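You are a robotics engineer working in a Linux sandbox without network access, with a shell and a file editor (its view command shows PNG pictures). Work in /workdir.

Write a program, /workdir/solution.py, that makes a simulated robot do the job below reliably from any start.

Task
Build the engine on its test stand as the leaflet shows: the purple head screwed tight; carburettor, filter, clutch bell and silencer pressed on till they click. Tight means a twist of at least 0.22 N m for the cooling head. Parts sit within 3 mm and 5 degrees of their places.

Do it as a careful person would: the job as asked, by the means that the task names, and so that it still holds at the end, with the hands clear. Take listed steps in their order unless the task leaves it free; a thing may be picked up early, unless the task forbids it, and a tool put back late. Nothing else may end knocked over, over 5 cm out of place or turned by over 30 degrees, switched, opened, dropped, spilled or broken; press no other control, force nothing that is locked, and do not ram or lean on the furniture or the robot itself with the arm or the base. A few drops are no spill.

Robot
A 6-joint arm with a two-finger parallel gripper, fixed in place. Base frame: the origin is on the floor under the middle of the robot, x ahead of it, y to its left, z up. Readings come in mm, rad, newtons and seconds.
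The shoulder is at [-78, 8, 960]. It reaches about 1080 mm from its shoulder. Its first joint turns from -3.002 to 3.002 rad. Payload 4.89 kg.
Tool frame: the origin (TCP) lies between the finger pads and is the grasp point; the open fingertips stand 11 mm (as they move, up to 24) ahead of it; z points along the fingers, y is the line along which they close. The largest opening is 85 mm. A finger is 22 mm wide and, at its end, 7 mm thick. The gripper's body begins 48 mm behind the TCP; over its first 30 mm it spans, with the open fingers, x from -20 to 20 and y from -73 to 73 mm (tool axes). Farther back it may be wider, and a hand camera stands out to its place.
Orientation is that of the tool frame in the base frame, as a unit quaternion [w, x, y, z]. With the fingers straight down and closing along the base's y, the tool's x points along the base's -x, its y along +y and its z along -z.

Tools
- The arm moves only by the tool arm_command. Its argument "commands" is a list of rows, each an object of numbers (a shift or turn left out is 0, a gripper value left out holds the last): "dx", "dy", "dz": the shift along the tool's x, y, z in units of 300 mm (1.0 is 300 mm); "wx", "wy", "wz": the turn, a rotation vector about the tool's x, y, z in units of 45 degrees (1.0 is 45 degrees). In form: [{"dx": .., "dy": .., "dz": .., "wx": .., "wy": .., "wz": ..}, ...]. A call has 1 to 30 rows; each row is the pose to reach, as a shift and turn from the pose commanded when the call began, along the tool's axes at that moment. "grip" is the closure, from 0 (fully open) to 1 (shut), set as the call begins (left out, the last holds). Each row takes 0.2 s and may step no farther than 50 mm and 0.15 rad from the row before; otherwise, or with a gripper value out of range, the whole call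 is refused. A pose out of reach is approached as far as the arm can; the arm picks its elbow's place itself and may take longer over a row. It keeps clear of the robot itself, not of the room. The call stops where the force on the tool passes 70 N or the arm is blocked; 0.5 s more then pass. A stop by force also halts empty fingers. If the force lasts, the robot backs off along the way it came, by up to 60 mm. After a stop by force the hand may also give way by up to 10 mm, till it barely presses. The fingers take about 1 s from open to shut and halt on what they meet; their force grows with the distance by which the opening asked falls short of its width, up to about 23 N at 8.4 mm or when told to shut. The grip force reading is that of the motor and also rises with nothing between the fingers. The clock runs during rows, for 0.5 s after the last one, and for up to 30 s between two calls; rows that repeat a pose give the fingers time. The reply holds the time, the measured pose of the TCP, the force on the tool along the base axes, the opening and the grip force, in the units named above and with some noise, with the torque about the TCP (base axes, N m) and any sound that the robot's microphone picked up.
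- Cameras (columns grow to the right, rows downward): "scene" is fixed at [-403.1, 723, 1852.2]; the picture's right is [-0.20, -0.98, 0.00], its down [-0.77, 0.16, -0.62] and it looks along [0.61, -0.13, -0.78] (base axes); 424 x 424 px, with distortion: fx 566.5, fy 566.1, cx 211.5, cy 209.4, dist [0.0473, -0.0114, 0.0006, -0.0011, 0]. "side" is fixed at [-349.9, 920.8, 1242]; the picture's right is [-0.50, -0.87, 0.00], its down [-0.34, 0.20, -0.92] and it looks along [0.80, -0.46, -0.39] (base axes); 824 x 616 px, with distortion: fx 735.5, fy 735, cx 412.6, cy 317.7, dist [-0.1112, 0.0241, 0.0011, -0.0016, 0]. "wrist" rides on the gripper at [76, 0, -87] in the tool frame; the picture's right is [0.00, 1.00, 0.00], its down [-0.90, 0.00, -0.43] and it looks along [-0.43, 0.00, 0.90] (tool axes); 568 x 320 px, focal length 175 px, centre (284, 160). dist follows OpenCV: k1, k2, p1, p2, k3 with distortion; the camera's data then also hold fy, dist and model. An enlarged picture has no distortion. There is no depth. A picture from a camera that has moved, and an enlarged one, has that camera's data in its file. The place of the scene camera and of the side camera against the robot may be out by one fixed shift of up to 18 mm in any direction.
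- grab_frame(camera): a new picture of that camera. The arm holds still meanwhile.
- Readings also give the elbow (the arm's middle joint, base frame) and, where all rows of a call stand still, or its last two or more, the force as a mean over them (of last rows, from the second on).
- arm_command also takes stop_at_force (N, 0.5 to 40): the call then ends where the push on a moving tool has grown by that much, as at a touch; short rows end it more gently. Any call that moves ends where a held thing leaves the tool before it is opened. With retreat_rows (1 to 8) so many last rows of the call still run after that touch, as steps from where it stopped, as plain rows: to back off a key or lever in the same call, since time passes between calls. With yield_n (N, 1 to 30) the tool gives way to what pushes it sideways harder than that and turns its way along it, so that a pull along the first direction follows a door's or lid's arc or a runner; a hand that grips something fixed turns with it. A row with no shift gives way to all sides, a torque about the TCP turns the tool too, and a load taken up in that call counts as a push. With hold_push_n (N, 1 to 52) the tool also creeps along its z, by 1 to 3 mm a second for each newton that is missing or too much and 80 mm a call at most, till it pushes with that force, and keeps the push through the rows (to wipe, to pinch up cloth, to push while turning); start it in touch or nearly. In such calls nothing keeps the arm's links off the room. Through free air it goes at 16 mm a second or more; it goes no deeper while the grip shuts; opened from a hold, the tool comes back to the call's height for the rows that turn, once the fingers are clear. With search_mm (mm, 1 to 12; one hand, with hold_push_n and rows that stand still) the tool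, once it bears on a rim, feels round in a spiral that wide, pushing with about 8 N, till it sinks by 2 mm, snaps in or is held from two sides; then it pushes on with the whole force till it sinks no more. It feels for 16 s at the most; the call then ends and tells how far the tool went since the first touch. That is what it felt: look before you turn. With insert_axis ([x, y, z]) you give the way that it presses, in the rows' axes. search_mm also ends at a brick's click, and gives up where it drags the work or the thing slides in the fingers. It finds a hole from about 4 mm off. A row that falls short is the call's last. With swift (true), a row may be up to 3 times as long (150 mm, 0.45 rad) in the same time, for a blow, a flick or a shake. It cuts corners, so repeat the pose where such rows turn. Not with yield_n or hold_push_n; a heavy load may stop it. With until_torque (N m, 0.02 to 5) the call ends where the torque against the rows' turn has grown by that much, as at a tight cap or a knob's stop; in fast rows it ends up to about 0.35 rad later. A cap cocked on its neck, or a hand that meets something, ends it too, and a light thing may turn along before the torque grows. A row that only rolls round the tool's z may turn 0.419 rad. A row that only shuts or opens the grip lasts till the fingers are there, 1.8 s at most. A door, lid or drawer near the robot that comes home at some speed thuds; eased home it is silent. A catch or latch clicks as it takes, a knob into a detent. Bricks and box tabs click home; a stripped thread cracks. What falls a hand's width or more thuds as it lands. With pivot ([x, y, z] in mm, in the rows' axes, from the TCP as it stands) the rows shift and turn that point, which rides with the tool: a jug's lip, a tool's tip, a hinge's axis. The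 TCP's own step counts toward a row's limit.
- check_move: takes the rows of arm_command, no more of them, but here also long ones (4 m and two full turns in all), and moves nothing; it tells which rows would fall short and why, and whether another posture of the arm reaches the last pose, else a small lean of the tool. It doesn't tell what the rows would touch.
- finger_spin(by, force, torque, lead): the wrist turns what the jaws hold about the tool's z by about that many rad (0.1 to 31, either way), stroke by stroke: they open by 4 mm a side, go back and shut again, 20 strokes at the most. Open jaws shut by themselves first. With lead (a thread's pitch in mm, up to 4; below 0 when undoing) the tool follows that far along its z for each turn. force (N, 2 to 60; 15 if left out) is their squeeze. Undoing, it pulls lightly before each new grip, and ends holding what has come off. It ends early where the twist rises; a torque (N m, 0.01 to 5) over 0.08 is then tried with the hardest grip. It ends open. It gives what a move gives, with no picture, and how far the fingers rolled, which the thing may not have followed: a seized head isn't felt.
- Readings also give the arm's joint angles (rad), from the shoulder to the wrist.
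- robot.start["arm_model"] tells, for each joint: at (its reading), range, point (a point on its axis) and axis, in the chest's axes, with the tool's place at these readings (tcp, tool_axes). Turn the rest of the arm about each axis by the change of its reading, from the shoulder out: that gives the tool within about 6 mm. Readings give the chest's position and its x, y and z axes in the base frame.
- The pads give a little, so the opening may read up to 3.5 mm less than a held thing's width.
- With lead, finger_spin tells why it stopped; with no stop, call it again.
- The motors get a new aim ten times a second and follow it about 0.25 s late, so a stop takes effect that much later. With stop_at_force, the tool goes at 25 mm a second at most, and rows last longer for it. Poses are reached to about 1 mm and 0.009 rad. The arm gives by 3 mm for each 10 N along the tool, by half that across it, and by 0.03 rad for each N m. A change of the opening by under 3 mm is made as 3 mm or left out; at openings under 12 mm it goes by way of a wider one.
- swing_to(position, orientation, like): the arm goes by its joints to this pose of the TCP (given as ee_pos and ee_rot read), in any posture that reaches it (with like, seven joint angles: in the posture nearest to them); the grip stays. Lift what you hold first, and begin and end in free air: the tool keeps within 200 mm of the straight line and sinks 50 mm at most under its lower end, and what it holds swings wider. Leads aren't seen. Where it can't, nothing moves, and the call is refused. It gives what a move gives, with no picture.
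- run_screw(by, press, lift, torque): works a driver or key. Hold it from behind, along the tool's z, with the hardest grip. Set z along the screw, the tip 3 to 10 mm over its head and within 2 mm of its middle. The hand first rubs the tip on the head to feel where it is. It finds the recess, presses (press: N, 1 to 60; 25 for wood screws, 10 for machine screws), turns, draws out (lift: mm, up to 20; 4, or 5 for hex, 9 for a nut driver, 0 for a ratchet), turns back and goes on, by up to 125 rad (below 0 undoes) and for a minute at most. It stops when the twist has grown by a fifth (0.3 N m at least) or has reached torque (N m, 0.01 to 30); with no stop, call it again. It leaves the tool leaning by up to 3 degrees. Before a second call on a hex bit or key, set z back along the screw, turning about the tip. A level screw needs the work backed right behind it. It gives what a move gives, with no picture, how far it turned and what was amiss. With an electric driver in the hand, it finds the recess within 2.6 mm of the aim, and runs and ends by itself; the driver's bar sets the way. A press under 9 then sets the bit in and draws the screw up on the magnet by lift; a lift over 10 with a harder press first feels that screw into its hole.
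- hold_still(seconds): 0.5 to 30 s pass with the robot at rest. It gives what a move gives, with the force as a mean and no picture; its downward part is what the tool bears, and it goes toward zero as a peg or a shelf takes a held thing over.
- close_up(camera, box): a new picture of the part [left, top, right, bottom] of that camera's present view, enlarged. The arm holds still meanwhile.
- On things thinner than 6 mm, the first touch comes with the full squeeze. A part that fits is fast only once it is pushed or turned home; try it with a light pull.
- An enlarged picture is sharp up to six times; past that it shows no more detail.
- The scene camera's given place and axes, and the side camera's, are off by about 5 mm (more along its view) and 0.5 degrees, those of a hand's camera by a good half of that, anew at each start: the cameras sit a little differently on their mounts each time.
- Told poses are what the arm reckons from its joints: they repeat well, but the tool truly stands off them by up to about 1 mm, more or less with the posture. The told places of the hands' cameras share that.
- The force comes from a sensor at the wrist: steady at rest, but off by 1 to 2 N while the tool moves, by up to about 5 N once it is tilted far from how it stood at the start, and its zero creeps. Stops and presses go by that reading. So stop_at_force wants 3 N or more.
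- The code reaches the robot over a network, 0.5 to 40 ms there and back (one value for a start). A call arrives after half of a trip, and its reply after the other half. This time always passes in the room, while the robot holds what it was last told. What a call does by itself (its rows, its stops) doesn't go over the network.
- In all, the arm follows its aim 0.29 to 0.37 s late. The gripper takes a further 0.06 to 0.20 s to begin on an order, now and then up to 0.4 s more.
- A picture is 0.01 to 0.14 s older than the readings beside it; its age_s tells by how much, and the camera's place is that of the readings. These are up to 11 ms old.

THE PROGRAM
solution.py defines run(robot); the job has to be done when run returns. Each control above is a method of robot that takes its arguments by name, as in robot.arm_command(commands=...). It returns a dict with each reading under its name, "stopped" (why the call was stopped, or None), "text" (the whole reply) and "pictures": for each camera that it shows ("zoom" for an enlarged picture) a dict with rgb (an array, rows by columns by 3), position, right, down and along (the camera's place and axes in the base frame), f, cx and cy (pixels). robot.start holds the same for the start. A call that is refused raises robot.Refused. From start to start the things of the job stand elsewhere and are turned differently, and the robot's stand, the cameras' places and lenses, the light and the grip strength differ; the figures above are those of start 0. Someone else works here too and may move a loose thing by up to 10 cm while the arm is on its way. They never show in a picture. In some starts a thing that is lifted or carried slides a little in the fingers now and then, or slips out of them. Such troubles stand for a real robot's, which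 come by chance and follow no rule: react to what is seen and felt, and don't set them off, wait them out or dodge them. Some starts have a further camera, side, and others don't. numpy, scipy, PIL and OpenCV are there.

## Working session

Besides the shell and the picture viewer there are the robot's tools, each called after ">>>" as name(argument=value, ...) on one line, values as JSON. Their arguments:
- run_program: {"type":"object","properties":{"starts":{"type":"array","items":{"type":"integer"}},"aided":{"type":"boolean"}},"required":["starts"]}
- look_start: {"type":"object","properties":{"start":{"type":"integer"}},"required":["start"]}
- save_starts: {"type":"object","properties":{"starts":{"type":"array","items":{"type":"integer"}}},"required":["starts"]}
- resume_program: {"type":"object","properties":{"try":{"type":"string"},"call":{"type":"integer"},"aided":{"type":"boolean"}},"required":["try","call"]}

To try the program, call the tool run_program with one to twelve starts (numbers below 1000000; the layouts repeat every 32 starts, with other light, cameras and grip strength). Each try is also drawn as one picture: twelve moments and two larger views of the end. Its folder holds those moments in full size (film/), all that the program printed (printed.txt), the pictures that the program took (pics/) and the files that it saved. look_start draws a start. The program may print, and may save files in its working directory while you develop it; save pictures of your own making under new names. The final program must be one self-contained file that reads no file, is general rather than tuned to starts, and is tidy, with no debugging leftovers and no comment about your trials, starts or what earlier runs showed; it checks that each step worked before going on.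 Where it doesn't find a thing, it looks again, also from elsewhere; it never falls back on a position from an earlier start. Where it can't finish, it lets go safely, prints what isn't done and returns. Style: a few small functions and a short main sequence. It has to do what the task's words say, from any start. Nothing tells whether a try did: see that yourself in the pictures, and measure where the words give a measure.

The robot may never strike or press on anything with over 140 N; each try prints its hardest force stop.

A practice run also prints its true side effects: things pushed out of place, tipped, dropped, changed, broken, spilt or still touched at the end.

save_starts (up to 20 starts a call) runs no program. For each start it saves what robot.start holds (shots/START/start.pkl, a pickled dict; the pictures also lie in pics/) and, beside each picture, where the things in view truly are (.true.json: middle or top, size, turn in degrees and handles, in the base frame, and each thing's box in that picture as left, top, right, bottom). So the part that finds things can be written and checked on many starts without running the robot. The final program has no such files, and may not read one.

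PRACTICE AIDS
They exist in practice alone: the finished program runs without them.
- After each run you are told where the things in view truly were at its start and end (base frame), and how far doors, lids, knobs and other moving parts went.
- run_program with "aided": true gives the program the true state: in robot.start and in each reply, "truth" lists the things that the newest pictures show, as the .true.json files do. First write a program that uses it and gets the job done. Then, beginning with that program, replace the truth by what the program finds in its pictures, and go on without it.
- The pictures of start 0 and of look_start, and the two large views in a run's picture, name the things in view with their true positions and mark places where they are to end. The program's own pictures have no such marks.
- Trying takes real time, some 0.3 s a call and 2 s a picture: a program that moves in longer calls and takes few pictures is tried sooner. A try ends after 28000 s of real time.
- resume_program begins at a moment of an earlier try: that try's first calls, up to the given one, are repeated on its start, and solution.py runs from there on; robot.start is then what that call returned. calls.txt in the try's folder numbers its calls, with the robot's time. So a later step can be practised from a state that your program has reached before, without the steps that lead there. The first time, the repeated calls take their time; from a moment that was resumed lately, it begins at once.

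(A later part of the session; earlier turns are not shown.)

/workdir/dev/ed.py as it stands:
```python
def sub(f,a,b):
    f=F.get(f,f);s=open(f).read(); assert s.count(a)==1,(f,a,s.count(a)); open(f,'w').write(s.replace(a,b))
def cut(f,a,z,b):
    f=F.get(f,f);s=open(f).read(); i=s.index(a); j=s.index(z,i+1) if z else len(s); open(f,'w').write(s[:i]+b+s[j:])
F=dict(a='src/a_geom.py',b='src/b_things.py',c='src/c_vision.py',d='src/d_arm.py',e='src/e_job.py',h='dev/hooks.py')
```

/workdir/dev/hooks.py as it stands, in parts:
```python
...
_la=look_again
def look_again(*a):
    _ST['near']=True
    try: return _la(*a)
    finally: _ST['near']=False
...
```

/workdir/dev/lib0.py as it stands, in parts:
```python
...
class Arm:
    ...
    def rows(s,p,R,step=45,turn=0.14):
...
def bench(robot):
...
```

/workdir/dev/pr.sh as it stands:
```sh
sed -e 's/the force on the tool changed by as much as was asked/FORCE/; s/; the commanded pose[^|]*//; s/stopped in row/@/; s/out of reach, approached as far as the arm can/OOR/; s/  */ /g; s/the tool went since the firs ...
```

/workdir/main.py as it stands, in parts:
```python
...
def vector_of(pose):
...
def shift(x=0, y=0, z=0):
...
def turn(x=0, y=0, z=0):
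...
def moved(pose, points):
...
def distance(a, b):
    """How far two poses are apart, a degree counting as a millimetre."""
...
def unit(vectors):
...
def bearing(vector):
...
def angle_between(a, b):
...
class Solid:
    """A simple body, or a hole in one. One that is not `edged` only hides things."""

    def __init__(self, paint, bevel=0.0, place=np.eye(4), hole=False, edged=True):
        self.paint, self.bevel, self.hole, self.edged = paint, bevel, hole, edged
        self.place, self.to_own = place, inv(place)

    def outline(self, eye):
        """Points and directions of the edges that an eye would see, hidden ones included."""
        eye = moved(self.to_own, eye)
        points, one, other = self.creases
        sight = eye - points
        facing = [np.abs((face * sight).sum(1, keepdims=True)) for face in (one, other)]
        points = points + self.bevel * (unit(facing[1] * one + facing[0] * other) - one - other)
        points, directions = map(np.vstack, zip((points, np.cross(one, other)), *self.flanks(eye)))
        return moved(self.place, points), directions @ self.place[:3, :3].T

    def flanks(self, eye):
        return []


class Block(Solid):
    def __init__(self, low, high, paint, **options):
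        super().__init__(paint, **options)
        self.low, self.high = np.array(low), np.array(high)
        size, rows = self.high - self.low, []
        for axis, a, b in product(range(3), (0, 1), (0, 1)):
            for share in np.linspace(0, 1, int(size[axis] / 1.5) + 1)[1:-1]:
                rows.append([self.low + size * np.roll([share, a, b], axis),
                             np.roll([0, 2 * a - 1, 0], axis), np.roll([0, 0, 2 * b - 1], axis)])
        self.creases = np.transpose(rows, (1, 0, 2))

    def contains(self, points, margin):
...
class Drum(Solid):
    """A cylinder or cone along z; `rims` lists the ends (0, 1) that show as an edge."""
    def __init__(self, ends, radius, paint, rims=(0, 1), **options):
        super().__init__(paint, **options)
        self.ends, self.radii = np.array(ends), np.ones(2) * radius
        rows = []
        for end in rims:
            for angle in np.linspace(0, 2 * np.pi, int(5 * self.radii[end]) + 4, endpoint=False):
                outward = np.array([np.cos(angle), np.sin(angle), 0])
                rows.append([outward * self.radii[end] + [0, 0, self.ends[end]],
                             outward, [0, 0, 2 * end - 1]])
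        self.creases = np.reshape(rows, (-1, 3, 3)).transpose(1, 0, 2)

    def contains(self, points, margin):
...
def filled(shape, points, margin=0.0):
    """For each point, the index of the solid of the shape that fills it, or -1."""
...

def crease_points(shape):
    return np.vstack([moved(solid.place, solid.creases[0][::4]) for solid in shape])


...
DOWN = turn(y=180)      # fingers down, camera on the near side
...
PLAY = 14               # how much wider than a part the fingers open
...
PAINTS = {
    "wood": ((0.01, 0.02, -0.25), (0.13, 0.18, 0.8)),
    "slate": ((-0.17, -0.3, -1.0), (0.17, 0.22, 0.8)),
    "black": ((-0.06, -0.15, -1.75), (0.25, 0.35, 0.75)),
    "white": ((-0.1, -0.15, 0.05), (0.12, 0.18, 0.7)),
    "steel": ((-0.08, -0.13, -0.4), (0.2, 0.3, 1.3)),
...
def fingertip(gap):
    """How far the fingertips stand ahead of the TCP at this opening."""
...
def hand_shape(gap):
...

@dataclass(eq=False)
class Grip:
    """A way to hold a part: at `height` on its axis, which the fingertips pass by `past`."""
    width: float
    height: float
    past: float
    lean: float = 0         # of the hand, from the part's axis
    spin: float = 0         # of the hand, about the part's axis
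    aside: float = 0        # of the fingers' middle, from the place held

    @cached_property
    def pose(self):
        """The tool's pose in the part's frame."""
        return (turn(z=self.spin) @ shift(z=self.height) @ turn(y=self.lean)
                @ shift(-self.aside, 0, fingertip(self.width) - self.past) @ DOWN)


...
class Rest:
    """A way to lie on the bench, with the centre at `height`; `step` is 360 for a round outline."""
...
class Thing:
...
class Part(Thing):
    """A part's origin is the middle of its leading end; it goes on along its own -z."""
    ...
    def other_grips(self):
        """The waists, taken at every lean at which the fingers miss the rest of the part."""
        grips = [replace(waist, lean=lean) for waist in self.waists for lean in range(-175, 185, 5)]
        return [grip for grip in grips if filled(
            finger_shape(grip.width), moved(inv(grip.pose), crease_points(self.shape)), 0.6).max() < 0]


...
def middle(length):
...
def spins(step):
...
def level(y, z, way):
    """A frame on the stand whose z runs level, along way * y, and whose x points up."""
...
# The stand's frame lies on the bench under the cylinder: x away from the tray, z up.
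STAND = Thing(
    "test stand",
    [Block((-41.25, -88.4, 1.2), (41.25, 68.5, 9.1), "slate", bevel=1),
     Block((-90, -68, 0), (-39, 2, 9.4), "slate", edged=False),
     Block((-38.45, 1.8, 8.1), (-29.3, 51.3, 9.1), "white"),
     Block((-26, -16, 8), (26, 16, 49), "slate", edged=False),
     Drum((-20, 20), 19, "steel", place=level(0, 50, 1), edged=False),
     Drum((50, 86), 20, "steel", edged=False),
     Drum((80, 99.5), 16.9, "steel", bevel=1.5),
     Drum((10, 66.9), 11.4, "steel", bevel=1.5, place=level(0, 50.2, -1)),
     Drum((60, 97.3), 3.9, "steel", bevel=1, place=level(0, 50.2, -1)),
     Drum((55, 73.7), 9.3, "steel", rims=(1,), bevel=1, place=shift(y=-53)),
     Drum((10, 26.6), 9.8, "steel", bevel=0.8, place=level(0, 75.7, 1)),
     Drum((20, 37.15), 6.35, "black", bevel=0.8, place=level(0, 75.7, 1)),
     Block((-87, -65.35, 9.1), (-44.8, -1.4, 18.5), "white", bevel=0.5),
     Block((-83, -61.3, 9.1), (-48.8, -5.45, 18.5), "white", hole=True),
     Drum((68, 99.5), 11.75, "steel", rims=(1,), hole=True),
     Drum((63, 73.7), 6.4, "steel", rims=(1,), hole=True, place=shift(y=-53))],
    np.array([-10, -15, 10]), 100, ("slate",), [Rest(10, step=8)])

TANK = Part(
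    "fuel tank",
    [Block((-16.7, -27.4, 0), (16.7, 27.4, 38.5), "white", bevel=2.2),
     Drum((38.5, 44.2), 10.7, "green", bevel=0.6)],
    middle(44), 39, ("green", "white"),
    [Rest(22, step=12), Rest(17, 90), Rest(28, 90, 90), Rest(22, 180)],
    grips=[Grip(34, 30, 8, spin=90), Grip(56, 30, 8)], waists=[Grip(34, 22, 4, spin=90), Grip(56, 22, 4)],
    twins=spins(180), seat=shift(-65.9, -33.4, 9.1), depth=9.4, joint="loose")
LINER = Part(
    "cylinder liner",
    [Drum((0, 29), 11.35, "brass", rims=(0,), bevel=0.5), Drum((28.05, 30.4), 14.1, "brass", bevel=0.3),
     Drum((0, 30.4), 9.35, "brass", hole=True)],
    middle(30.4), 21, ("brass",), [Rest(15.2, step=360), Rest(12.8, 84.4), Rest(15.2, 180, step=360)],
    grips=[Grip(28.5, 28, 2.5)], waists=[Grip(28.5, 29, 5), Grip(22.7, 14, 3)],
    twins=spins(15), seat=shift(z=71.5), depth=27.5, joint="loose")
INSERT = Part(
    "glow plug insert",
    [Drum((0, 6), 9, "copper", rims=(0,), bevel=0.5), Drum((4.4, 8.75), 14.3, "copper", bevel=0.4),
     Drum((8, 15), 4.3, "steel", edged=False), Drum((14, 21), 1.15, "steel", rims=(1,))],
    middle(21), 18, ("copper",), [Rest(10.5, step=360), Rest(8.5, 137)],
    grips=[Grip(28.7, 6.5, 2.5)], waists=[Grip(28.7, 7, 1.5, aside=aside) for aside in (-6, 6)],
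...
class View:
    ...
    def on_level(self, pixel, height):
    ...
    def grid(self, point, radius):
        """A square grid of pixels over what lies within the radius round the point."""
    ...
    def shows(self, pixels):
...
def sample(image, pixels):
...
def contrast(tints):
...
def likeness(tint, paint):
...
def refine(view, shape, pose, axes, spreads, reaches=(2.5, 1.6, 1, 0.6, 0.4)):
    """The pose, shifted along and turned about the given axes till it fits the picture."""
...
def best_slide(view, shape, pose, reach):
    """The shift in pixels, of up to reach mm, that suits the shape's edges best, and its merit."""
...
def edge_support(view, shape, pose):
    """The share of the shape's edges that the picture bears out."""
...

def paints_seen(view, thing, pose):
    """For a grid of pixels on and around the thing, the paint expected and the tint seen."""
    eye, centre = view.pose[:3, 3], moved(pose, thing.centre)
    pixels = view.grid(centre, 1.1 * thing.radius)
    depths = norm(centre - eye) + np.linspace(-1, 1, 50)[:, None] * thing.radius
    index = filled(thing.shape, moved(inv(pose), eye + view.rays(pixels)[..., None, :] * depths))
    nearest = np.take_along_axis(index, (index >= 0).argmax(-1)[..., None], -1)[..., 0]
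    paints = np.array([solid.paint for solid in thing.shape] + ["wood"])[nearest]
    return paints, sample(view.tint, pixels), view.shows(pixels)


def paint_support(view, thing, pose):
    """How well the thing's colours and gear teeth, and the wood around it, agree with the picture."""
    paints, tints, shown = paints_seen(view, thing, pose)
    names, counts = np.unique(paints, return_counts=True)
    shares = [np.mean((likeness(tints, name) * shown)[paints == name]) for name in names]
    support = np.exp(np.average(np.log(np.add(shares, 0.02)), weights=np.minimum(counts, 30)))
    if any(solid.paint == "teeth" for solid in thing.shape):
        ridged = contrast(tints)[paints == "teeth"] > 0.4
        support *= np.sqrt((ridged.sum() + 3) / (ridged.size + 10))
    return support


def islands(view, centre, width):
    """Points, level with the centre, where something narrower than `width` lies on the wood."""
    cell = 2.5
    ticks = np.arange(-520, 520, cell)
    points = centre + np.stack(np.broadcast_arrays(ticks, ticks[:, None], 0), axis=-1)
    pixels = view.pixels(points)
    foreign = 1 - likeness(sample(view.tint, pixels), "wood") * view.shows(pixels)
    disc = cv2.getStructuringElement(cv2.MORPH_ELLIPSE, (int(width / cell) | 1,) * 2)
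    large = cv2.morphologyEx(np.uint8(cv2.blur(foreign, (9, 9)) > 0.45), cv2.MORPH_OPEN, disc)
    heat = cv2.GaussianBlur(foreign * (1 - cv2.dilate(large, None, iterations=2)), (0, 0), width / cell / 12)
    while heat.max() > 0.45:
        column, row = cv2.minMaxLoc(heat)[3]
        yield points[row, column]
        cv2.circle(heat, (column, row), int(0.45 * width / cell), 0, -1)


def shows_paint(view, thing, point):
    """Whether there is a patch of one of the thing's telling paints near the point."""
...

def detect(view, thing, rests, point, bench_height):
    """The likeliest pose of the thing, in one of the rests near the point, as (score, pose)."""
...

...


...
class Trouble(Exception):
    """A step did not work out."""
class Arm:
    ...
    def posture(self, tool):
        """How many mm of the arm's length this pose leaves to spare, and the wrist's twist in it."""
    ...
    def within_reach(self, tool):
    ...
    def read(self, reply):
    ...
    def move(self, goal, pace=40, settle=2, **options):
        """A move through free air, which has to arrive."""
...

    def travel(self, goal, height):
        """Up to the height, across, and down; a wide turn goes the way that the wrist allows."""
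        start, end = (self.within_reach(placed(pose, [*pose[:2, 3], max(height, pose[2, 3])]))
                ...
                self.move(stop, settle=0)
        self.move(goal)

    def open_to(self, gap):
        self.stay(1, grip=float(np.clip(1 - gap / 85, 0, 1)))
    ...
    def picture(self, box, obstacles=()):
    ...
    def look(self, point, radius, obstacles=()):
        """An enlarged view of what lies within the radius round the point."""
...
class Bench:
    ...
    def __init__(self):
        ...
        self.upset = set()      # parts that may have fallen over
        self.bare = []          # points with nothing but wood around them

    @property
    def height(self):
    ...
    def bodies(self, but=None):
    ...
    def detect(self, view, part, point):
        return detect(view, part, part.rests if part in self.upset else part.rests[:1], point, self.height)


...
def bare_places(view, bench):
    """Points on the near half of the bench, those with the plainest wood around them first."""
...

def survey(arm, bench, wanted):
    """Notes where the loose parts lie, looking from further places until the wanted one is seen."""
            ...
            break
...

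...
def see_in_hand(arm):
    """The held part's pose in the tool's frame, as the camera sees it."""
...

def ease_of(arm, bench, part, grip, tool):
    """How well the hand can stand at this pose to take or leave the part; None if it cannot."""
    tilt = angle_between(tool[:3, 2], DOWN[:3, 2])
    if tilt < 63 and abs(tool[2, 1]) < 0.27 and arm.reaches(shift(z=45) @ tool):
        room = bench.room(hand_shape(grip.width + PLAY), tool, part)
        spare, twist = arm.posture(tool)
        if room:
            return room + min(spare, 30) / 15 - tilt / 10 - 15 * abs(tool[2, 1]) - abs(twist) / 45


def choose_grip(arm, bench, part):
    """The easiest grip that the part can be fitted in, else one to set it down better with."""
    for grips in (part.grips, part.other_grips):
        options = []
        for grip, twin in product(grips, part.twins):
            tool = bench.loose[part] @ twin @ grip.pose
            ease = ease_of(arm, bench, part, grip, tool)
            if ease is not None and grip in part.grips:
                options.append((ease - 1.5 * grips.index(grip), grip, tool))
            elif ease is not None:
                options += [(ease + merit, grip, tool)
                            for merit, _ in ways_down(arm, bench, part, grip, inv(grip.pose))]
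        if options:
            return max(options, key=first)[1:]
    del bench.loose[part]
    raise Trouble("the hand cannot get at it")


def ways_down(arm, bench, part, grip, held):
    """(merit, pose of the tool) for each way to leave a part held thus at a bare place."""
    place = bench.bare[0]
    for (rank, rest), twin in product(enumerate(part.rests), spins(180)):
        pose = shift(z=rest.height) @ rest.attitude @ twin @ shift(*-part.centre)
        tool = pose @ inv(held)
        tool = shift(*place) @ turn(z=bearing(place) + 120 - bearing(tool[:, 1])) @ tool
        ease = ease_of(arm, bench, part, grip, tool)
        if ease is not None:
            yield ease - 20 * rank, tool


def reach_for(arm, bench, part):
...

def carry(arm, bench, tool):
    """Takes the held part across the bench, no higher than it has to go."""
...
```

```bash
cd /workdir && export OMP_NUM_THREADS=1 && cp -r src src_bak1 && python3 - <<'EOF'
exec(open('dev/ed.py').read())
cut('b','STAND = Thing(',None,'''STAND = Thing(
    "test stand",
    [Block((-42, -90, 0.25), (42, 69.8, 8), "slate", bevel=1),
     Block((-92, -69.5, 0), (-39.5, 1.5, 8.3), "slate", edged=False),
     Block((-39.1, 1.75, 7), (-29.75, 52.1, 8), "white"),
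     Block((-26, -16, 7), (26, 16, 49), "slate", edged=False),
     Drum((-20, 20), 19, "steel", place=level(0, 50, 1), edged=False),
     Drum((50, 86), 20, "steel", edged=False),
     Drum((80, 99.75), 17.3, "steel", bevel=1.5),
     Drum((10, 68), 11.6, "steel", bevel=1.5, place=level(0, 50, -1)),
     Drum((60, 99.1), 4, "steel", bevel=1, place=level(0, 50, -1)),
     Drum((55, 73.75), 9.5, "steel", rims=(1,), bevel=1, place=shift(y=-54)),
     Drum((10, 27.1), 9.9, "steel", bevel=0.8, place=level(0, 75.8, 1)),
     Drum((20, 37.7), 6.4, "black", bevel=0.8, place=level(0, 75.8, 1)),
     Block((-88.5, -66.5, 8), (-45.5, -1.5, 17.7), "white", bevel=0.5),
     Block((-84.4, -62.4, 8), (-49.6, -5.6, 17.7), "white", hole=True),
     Drum((68, 99.75), 11.75, "steel", rims=(1,), hole=True),
     Drum((63, 73.75), 6.35, "steel", rims=(1,), hole=True, place=shift(y=-54))],
    np.array([-10, -15, 10]), 100, ("slate",), [Rest(10, step=8)])

TANK = Part(
    "fuel tank",
    [Block((-16.9, -27.6, 0), (16.9, 27.6, 38.6), "white", bevel=2.2),
     Drum((38.6, 44), 10.75, "green", bevel=0.6)],
    middle(44), 39, ("green", "white"),
    [Rest(22, step=12), Rest(17, 90), Rest(28, 90, 90), Rest(22, 180)],
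    grips=[Grip(34, 30, 8, spin=90), Grip(56, 30, 8)], waists=[Grip(34, 22, 4, spin=90), Grip(56, 22, 4)],
    twins=spins(180), seat=shift(-67, -34, 8), depth=9.7, joint="loose")
LINER = Part(
    "cylinder liner",
    [Drum((0, 29), 11.4, "brass", rims=(0,), bevel=0.5), Drum((28.2, 30.6), 14.2, "brass", bevel=0.3),
     Drum((0, 30.6), 9.45, "brass", hole=True)],
    middle(30.6), 21, ("brass",), [Rest(15.3, step=360), Rest(12.8, 84.4), Rest(15.3, 180, step=360)],
    grips=[Grip(28.5, 28.2, 2.5)], waists=[Grip(28.5, 29, 5), Grip(22.8, 14, 3)],
    twins=spins(15), seat=shift(z=71.6), depth=27.5, joint="loose")
INSERT = Part(
    "glow plug insert",
    [Drum((0, 6), 9, "copper", rims=(0,), bevel=0.5), Drum((4.6, 8.55), 14.25, "copper", bevel=0.4),
     Drum((8, 15), 4.3, "steel", edged=False), Drum((14, 21), 1.2, "steel", rims=(1,))],
    middle(21), 18, ("copper",), [Rest(10.5, step=360), Rest(8.5, 137)],
    grips=[Grip(28.7, 6.5, 2.5)], waists=[Grip(28.7, 7, 1.5, aside=aside) for aside in (-6, 6)],
    twins=spins(15), seat=shift(z=97.6), depth=4.4, joint="loose")
HEAD = Part(
    "cooling head",
    [Drum((0, 20), 21.3, "purple", rims=(0,), bevel=0.5), Drum((19.2, 48.6), 25.4, "purple", bevel=0.4),
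     Drum((0, 48.6), 6.75, "purple", rims=(1,), hole=True)],
    middle(48.6), 35, ("purple",), [Rest(24.3, step=360), Rest(25.5, 90), Rest(24.3, 180, step=360)],
    grips=[Grip(51.5, 36, 9)], waists=[Grip(51.5, 34, 7)],
    twins=spins(15), seat=shift(z=92.8), depth=4.2, joint="thread", standoff=28)
CARBURETTOR = Part(
    "carburettor",
    [Drum((0, 12), 6.25, "steel", rims=(0,), bevel=0.5),
     Drum((-16.9, 16.9), 3.45, "brass", bevel=0.5, place=level(0, 18.25, 1)),
     Block((-8.85, -10.85, 10.5), (8.85, 10.85, 26), "black", bevel=1.8),
     Drum((24, 35.4), 6.9, "black", rims=(1,), bevel=1)],
    middle(35.4), 21, ("black",), [Rest(17.7), Rest(8.9, 90), Rest(17.7, 180)],
    grips=[Grip(13.6, 30.7, 3.5, spin=spin) for spin in (0, -25, 25)],
    waists=[Grip(17.8, 19, 3, spin=90), Grip(33.8, 18.3, 2)],
    twins=spins(180), seat=shift(0, -54, 63.8) @ turn(z=90), depth=10.2, joint="click")
FILTER = Part(
    "air filter",
    [Drum((0, 11), 10.65, "black", rims=(0,), bevel=0.5), Drum((9.8, 12.6), 15, "black", bevel=0.5),
     Drum((12.6, 33.5), 14.4, "yellow"), Drum((33.5, 35.4), 15, "black", bevel=0.5)],
    middle(35.4), 23, ("black", "yellow"), [Rest(17.7, step=360), Rest(15, 90), Rest(17.7, 180, step=360)],
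    grips=[Grip(29.3, 24, 9)], waists=[Grip(29.3, 23, 5)],
    twins=spins(15), seat=shift(0, -54, 90.2) @ turn(z=90), depth=9.4, joint="click")
FLYWHEEL = Part(
    "flywheel",
    [Drum((0, 11.8), 19.7, "red"), Drum((0, 11.8), 4.1, "red", hole=True)],
    middle(11.8), 20.5, ("red",), [Rest(22.6, 90), Rest(19.6, 90), Rest(5.9, step=360)],
    grips=[Grip(39.2, 7, 9, lean=65), Grip(39.2, 9, 2, lean=-30, spin=180, aside=-4)], waists=[Grip(39.2, 6, 5)],
    twins=[flip @ spin for flip in (np.eye(4), shift(z=11.8) @ turn(x=180)) for spin in spins(5)],
    seat=level(-71, 50, -1), depth=28, joint="loose")
BELL = Part(
    "clutch bell",
    [Drum((0, 13.4), 16.9, "black", bevel=1), Drum((13.4, 22), 9, "teeth", rims=()),
     Drum((0, 22), 4, "black", hole=True)],
    middle(22), 20, ("black",), [Rest(19.8, 90), Rest(16.8, 90), Rest(11, step=360), Rest(11, 180, step=360)],
    grips=[Grip(33.6, 14.5, 9, lean=65), Grip(33.6, 10, 3, lean=-30, spin=180, aside=-4)],
    waists=[Grip(33.6, 8, 3)], twins=spins(5), seat=level(-83.5, 50, -1), depth=16, joint="click")
SILENCER = Part(
    "silencer",
    [Drum((0, 15.3), 10, "silver", rims=(0,)), Drum((15.3, 27.2), (10, 13.9), "silver", rims=()),
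     Drum((27.2, 77.7), 13.9, "silver", rims=()), Drum((77.7, 93.3), (13.9, 6.1), "silver", rims=(1,)),
     Drum((93.3, 103.8), 3.9, "silver", rims=(1,))],
    middle(103.8), 53, ("silver",), [Rest(16.7, 90, step=8), Rest(13.7, 90, step=8)],
    grips=[Grip(27.3, 46, 7, lean=90)], waists=[Grip(27.3, 50, 5)],
    twins=spins(5), seat=level(27.4, 75.8, 1), depth=10, joint="click")

PARTS = [TANK, LINER, INSERT, HEAD, CARBURETTOR, FILTER, FLYWHEEL, BELL, SILENCER]


''')
EOF
cat dev/plan.py; grep -h -B3 "slipped" runs/012*/log.txt | sh dev/pr.sh | cut -c1-220 | head -30; grep MOVED runs/01[0-2]*/log.txt | cut -c1-150 | head -30
```

```text
from dv import *
import time
def truth(s):
    T={}
    for f in glob.glob(f'shots/{s}/pics/*.true.json'):
        j=json.load(open(f));j=j if isinstance(j,list) else j.get('things',j)
        for t in j: T[t['name']]=t
    return T
def scene(s):
    T=truth(s);c=lambda n:np.array(T[n].get('centre',T[n].get('middle')))
    yaw=45 if abs(wrapped(bearing(c('clutch bell')-c('flywheel'))-45))<20 else 0
    b=Bench();b.stand=shift(*c('flywheel')[:2],740)@turn(z=yaw)@shift(80,195);b.bare=[b.point(-160,-330,0)]
    for P in PARTS:
        if P.name not in T: continue
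        a=[v for k,v in T[P.name].items() if 'turn' in k or 'yaw' in k][0]
        z={TANK:a+90,CARBURETTOR:a,FLYWHEEL:yaw+90,BELL:yaw+90,SILENCER:yaw-90}.get(P,0)
        b.loose[P]=shift(*c(P.name))@turn(z=z)@P.rests[0].attitude@shift(*-P.centre)
    return b,T
if __name__=='__main__':
  class R: start=pickle.load(open('shots/1/start.pkl','rb'))
  arm=Arm(R)
  for s in range(32):
    b,T=scene(s);out=[]
    if 'engine leaflet' in T and s<9: print(T['engine leaflet'])
    for P in PARTS:
        if P not in b.loose: out.append('no '+P.name);continue
        at=moved(inv(b.stand)@b.loose[P],P.centre)[:2].round();t=time.time()
        try:
            g,tool=choose_grip(arm,b,P);room=b.room(hand_shape(g.width+PLAY),tool,P)
            if g not in P.grips or room<8 or abs(tool[2,1])>.01 or abs(arm.posture(tool)[1])>125: out.append(f"{P.name[-5:]}{at} w{g.width} l{g.lean} p{np.round(arm.posture(tool))} r{np.degrees(tool[2,1]):.0f} room{room} {time.time()-t:.0f}s")
        except Trouble: out.append(f'FAIL {P.name}{at}')
        b.loose.pop(P,0);b.fitted.append(P)
    if out: print(s,*out,sep=' | ',flush=True)
[104|222] HOLD0 cooling head (0.3 -0.1 1.2 -0.0 -0.5 0.0) 0.71 gap 50.8 true (-1.2 0.0 -0.1)
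[104|222] PICK cooling head gap 50.8 post (199 -3) spin 0 lean 0 roll -0
[105|225] ! arm 4 (263.8 698.5 924.9) F (0.3 0.0 -0.8) g 39.3 0.7 @ 4: the held thing left the tool
[105|225] SAY cooling head: it slipped out of the fingers
--
[265|638] . arm 2 (687.3 443.8 849.7) F (0.4 0.1 0.4) g 33.6 36.1 
[266|639] . arm 3 (620.2 490.1 849.8) F (0.9 0.0 0.1) g 33.6 35.1 
[267|640] ! arm 4 (620.0 490.3 803.3) F (1.0 0.2 0.9) g 0.0 1.1 @ 4: the held thing left the tool
[267|640] SAY clutch bell: it slipped out of the fingers
--
[69|168] PICK cylinder liner gap 28.3 post (27 4) spin 0 lean -10 roll -0
[70|170] . arm 2 (996.5 67.4 849.0) F (-0.2 -0.6 -0.7) g 22.3 0.7 
[71|171] ! arm 8 (994.8 65.8 850.0) F (0.1 -0.9 -0.9) g 0.0 33.9 @ 1: the held thing left the tool
[71|171] SAY cylinder liner: it slipped out of the fingers
--
[111|239] HOLD0 cooling head (-0.5 -0.3 1.6 -0.1 0.1 0.0) 0.87 gap 52.1 true (-1.1 -0.1 0.4)
[111|239] PICK cooling head gap 52.1 post (277 -19) spin 0 lean 0 roll -0
[112|241] ! arm 4 (510.6 464.4 925.7) F (0.3 0.1 -0.3) g 37.2 0.9 heard: thud|@ 4: the held thing left the tool
[112|241] SAY cooling head: it slipped out of the fingers
runs/012_start1/log.txt:[35|116] MOVED fuel tank (535 833 762) (580 795 762)
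runs/012_start1/log.txt:[112|316] MOVED cylinder liner (491 760 831) (491 760 827)
runs/012_start2/log.txt:[91|240] MOVED cylinder liner (597 584 830) (598 584 827)
runs/012_start29/log.txt:[100|231] MOVED glow plug insert (988 -7 751) (912 11 751)
runs/012_start3/log.txt:[72|181] MOVED cylinder liner (527 584 830) (527 583 827)
runs/012_start3/log.txt:[106|226] MOVED cooling head (222 720 775) (207 703 764)
runs/012_start5/log.txt:[79|196] MOVED cylinder liner (491 619 831) (491 619 827)
runs/012_start5/log.txt:[113|242] MOVED cooling head (507 479 772) (516 469 764)
```

```bash
cd /workdir && export OMP_NUM_THREADS=1 && python3 - <<'EOF'
exec(open('dev/ed.py').read())
# --- geometry
sub('a','''        rows = []
        for end in rims:
            for angle in np.linspace(0, 2 * np.pi, int(5 * self.radii[end]) + 4, endpoint=False):
                outward = np.array([np.cos(angle), np.sin(angle), 0])
                rows.append([outward * self.radii[end] + [0, 0, self.ends[end]],
                             outward, [0, 0, 2 * end - 1]])
        self.creases = np.reshape(rows, (-1, 3, 3)).transpose(1, 0, 2)
''','''        self.creases = np.reshape([row for end in rims for row in self.rim(end)], (-1, 3, 3))
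        self.hull = np.array([*self.rim(0), *self.rim(1)])[::4, 0]

    def rim(self, end):
        for angle in np.linspace(0, 2 * np.pi, int(5 * self.radii[end]) + 4, endpoint=False):
            outward = np.array([np.cos(angle), np.sin(angle), 0])
            yield outward * self.radii[end] + [0, 0, self.ends[end]], outward, [0, 0, 2 * end - 1]
''')
sub('a','''        self.creases = np.transpose(rows, (1, 0, 2))
''','''        self.creases = np.array(rows)
        self.hull = self.creases[::4, 0]
''')
sub('a','points, one, other = self.creases\n','points, one, other = self.creases.transpose(1, 0, 2)\n')
sub('a','''    """A simple body, or a hole in one. One that is not `edged` only hides things."""
''','''    """A simple body, or a hole in one. One that is not `edged` only hides things.

    `creases` are points on its sharp edges, each with the normals of the two faces that meet
    there; `hull` are a few points that span it.
    """
''')
cut('a','def crease_points',None,'''def hull_of(shape):
    return np.vstack([moved(solid.place, solid.hull) for solid in shape])


def in_sight(points, eye, bodies):
    """Which points no (shape, pose) of the bodies hides from the eye."""
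    toward = unit(eye - points)[:, None]
    from_point = np.r_[0:6:0.75, 6:30:2, 30:170:6][:, None]
    from_eye = np.minimum(np.r_[50:130:6], norm(eye - points, axis=1)[:, None])[..., None]
    rays = np.hstack([points[:, None] + toward * from_point, eye - toward * from_eye])
    seen = np.ones(len(points), bool)
    for shape, pose in bodies if len(points) else ():
        local = moved(inv(pose), rays)
        if filled(shape, local.mean(0), -norm(np.ptp(points, axis=0)) / 2).max() >= 0:
            seen &= (filled(shape, local, 0.15) < 0).all(1)
    return seen


''')
sub('b','crease_points(self.shape)','hull_of(self.shape)')
sub('b','''    aside: float = 0        # of the fingers' middle, from the place held
''','''    aside: float = 0        # of the fingers' middle, from the place held
    askew: tuple = ()       # the turn from the part's axes to those that lean and spin refer to
''')
sub('b','''(turn(z=self.spin) @ shift(z=self.height) @ turn(y=self.lean)''','''(shift(z=self.height) @ turn(*self.askew) @ turn(z=self.spin) @ turn(y=self.lean)''')
sub('b','''

@dataclass
class Hold:''','''
    def pinches(self, pose):
        """Rough grips round the middle of the part as it lies, from all sides."""
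        askew = tuple(vector_of(inv(pose))[3:])
        points = (hull_of(self.shape) - self.centre) @ pose[:3, :3].T
        widths = {spin: round(2 * np.abs(points @ turn(z=spin)[:3, 1]).max()) for spin in range(0, 360, 15)}
        return [Grip(width, self.centre[2], 3, lean, spin, askew=askew)
                for spin, width in widths.items() for lean in range(-60, 61, 15) if width + PLAY < 85]


@dataclass
class Hold:''')
# --- vision
cut('c','def paints_seen','def islands','''def paints_seen(view, thing, pose):
    """For a grid of pixels on and around the thing, the paint expected and the tint seen."""
    eye, centre = view.pose[:3, 3], moved(pose, thing.centre)
    pixels = view.grid(centre, 1.1 * thing.radius)
    depths = norm(centre - eye) + np.linspace(-1, 1.4, 60)[:, None] * thing.radius
    rays = eye + view.rays(pixels).reshape(-1, 1, 3) * depths
    index = filled(thing.shape, moved(inv(pose), rays))
    index[:, -1] = len(thing.shape)
    hit = np.arange(len(rays)), (index >= 0).argmax(1)
    paints = np.array([solid.paint for solid in thing.shape] + ["wood"])[index[hit]]
    paints[~in_sight(rays[hit], eye, view.obstacles)] = "any"
    return paints.reshape(pixels.shape[:2]), sample(view.tint, pixels), view.shows(pixels)


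def paint_support(view, thing, pose):
    """How well the thing's colours and gear teeth, and the wood around it, agree with the picture."""
    paints, tints, shown = paints_seen(view, thing, pose)
    names, counts = np.unique(paints, return_counts=True)
    shares = [np.mean((likeness(tints, name) * shown)[paints == name]) if name in PAINTS else 0.6
              for name in names]
    support = np.exp(np.average(np.log(np.add(shares, 0.02)), weights=np.minimum(counts, 30)))
    if any(solid.paint == "teeth" for solid in thing.shape):
        ridged = contrast(tints)[paints == "teeth"] > 0.4
        support *= np.sqrt((ridged.sum() + 3) / (ridged.size + 10))
    return support


''')
cut('c','def detect',None,'''def detect(view, thing, rests, point, ground, play=0):
    """The likeliest pose of the thing near the point, as (score, pose).

    It lies in one of the rests on the height `ground`, give or take `play` mm and degrees.
    """
    def resting(pixel):
        centre = view.on_level(pixel, ground + rest.height)
        return shift(*centre) @ spin @ rest.attitude @ shift(*-thing.centre)

    start, trials, found = view.pixels(point), [], [(0.0, None)]
    for rest in rests if shows_paint(view, thing, point) else ():
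        for spin in spins(rest.step):
            slide, merit = best_slide(view, thing.shape, resting(start), 0.8 * thing.radius)
            trials.append((merit, resting(start + slide)))
    reaches = np.repeat([0.12, 0.08, 0.05, 0.03, 0.02], 2 if play else 1) * thing.radius
    for _, pose in sorted(trials, key=first, reverse=True)[:min(3 + 3 * len(rests), 12)]:
        centre = shift(*moved(pose, thing.centre))
        pose = refine(view, thing.shape, pose, centre, (5, 5, play, play, play, 10), reaches)
        found.append((edge_support(view, thing.shape, pose) * paint_support(view, thing, pose), pose))
    return max(found, key=first)


def detect_fallen(view, part, point, ground):
    """As detect, for a part that may lie in any of its rests, or on or against something."""
    plain = detect(view, part, part.rests, point, ground)
    if plain[0] > 0.6:
        return plain
    rolls = (0, 45, 90, 135) if len(part.twins) == 2 else (0,)
    rests = [Rest(0, tilt, roll, int(22 / np.sin(np.radians(tilt))))
             for tilt in range(2, 180, 22) for roll in rolls]
    score, pose = detect(view, part, rests, point, point[2], play=15)
    return max(plain, (0.88 * score, pose), key=first)


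''')
# --- arm
sub('d','''    def travel(self, goal, height):
        """Up to the height, across, and down; a wide turn goes the way that the wrist allows."""''','''    def travel(self, goal, height, **descent):
        """Up to the height, across, and down; a wide turn goes the way that the wrist allows."""''')
sub('d','''        self.move(goal)

''','''        self.move(goal, **descent)

''')
# --- job
sub('e','''        self.bare = []          # points with nothing but wood around them
''','''        self.bare = []          # points with nothing but wood around them
        self.balked = []        # poses of the tool in which it got hold of nothing
''')
sub('e','crease_points(shape)','hull_of(shape)')
sub('e','''        return detect(view, part, part.rests if part in self.upset else part.rests[:1], point, self.height)
''','''        if part in self.upset:
            return detect_fallen(view, part, point, self.height)
        return detect(view, part, part.rests[:1], point, self.height)
''')
cut('e','def survey','def look_again','''def candidates(overview, bench, wanted):
    """(point, parts) worth a closer look: all that lies on the wood, then the stand itself."""
    for point in filter(bench.within, islands(overview, bench.point(0, -50, 15), 75)):
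        yield point, [part for part in PARTS if part not in bench.fitted]
    if wanted in bench.upset:
        yield moved(bench.stand @ wanted.seat @ shift(z=wanted.depth), wanted.centre), [wanted]
        for x, y in product(range(-110, 80, 30), range(-115, 100, 30)):
            if shows_paint(overview, wanted, bench.point(x, y, 21)):
                yield bench.point(x, y, 21), [wanted]


def survey(arm, bench, wanted):
    """Notes where the loose parts lie, looking from further places until the wanted one is seen."""
    bench.loose, bench.bare = {}, []
    scores = dict.fromkeys(PARTS, 0.25)
    for x, y, z, way in ((-130, -20, 330, 0), (-70, 150, 280, -40), (-70, -170, 280, 40),
                         (-220, 0, 280, 0), (90, -20, 260, 0)):
        arm.travel(arm.within_reach(bench.stand @ shift(x, y, z) @ turn(z=way) @ DOWN), bench.height + 200)
        arm.open_to(85)
        overview = arm.overview()
        bench.bare = bench.bare or bare_places(overview, bench)
        for point, parts in candidates(overview, bench, wanted):
            if parts == [wanted] and scores[wanted] > 0.45:
                break
            if in_sight(point[None], overview.pose[:3, 3], overview.obstacles + bench.bodies()):
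                view = arm.look(point, 70, bench.bodies(wanted))
                score, pose, part = max(((*bench.detect(view, part, point), part) for part in parts), key=first)
                if score > scores[part]:
                    scores[part], bench.loose[part] = score, pose
        if scores[wanted] > 0.38:
            break
    if wanted not in bench.loose:
        raise Trouble("it was not found")


''')
cut('e','def ease_of','def carry','''def ease_of(arm, bench, part, grip, tool):
    """How well the hand can come down to this pose to take or leave the part; None if it cannot."""
    tilt = angle_between(tool[:3, 2], DOWN[:3, 2])
    if tilt < 63 and abs(tool[2, 1]) < 0.27 and arm.reaches(shift(z=45) @ tool):
        room = bench.room(hand_shape(grip.width + PLAY), [shift(z=z) @ tool for z in (0, 20, 45)], part)
        spare, twist = arm.posture(tool)
        balks = sum(distance(tool, pose) < 25 for pose in bench.balked)
        if room:
            return room + min(spare, 30) / 15 - tilt / 10 - 15 * abs(tool[2, 1]) - abs(twist) / 45 - 100 * balks


def choose_grip(arm, bench, part):
    """The easiest grip that the part can be fitted in, else one to set it down better with."""
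    pose, options = bench.loose[part], []
    for grips, twins, penalty in ((part.grips, part.twins, 0), (part.other_grips, part.twins, 30),
                                  (part.pinches(pose), spins(360), 60)):
        for grip, twin in product(grips, twins):
            tool = pose @ twin @ grip.pose
            ease = ease_of(arm, bench, part, grip, tool)
            if ease is not None and grip in part.grips:
                options.append((ease - 1.5 * grips.index(grip), grip, tool))
            elif ease is not None:
                merit = max(ways_down(arm, bench, part, grip, inv(grip.pose)), key=first)[0]
                options.append((ease + merit - penalty, grip, tool))
        if options and max(options, key=first)[0] > -80:
            break
    if not options:
        del bench.loose[part]
        raise Trouble("the hand cannot get at it")
    return max(options, key=first)[1:]


def ways_down(arm, bench, part, grip, held):
    """(merit, pose of the tool) for each way to leave a part held thus at a bare place."""
    def at_place(tool):
        return shift(*bench.bare[0]) @ turn(z=bearing(bench.bare[0]) + 120 - bearing(tool[:, 1])) @ tool

    yield -60, at_place(shift(z=part.radius + fingertip(grip.width)) @ DOWN)
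    for (rank, rest), twin in product(enumerate(part.rests), spins(180)):
        tool = at_place(shift(z=rest.height) @ rest.attitude @ twin @ shift(*-part.centre) @ inv(held))
        ease = ease_of(arm, bench, part, grip, tool)
        if ease is not None:
            yield ease - 20 * rank, tool


def reach_for(arm, bench, part):
    """Brings the open hand over the part; returns the grip and the tool's pose for it."""
    if part not in bench.loose:
        survey(arm, bench, part)
    for _ in range(3):
        grip, planned = choose_grip(arm, bench, part)
        bench.balked.append(planned)
        arm.open_to(grip.width + PLAY)
        arm.travel(shift(z=45) @ planned, bench.height + 190, stop_at_force=10)
        look_again(arm, bench, part)
        tool = min((bench.loose[part] @ twin @ grip.pose for twin in part.twins),
                   key=lambda tool: distance(tool, planned))
        bench.balked.pop()
        if distance(tool, planned) < 12 and ease_of(arm, bench, part, grip, tool) is not None:
            return grip, tool
    raise Trouble("it does not stay in one place")


def pick(arm, bench, part):
    grip, tool = reach_for(arm, bench, part)
    bench.balked.append(tool)
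    arm.move(shift(z=30) @ tool, settle=0)
    arm.move(tool, pace=4, settle=1, stop_at_force=6)
    arm.open_to(0)
    del bench.loose[part]
    if arm.gap < 10:
        raise Trouble("the fingers did not close on it")
    if abs(arm.gap - grip.width) > 1.5:
        grip = replace(grip, width=arm.gap)
    x, _, z = moved(inv(arm.pose), tool[:3, 3])
    held = shift(x, 0, z) @ inv(grip.pose)
    arm.hold = Hold(part, grip, held, held)
    if grip in part.grips:
        arm.hold.seen = see_in_hand(arm)
    bench.balked.pop()


''')
EOF
```

```text
(no output)
```

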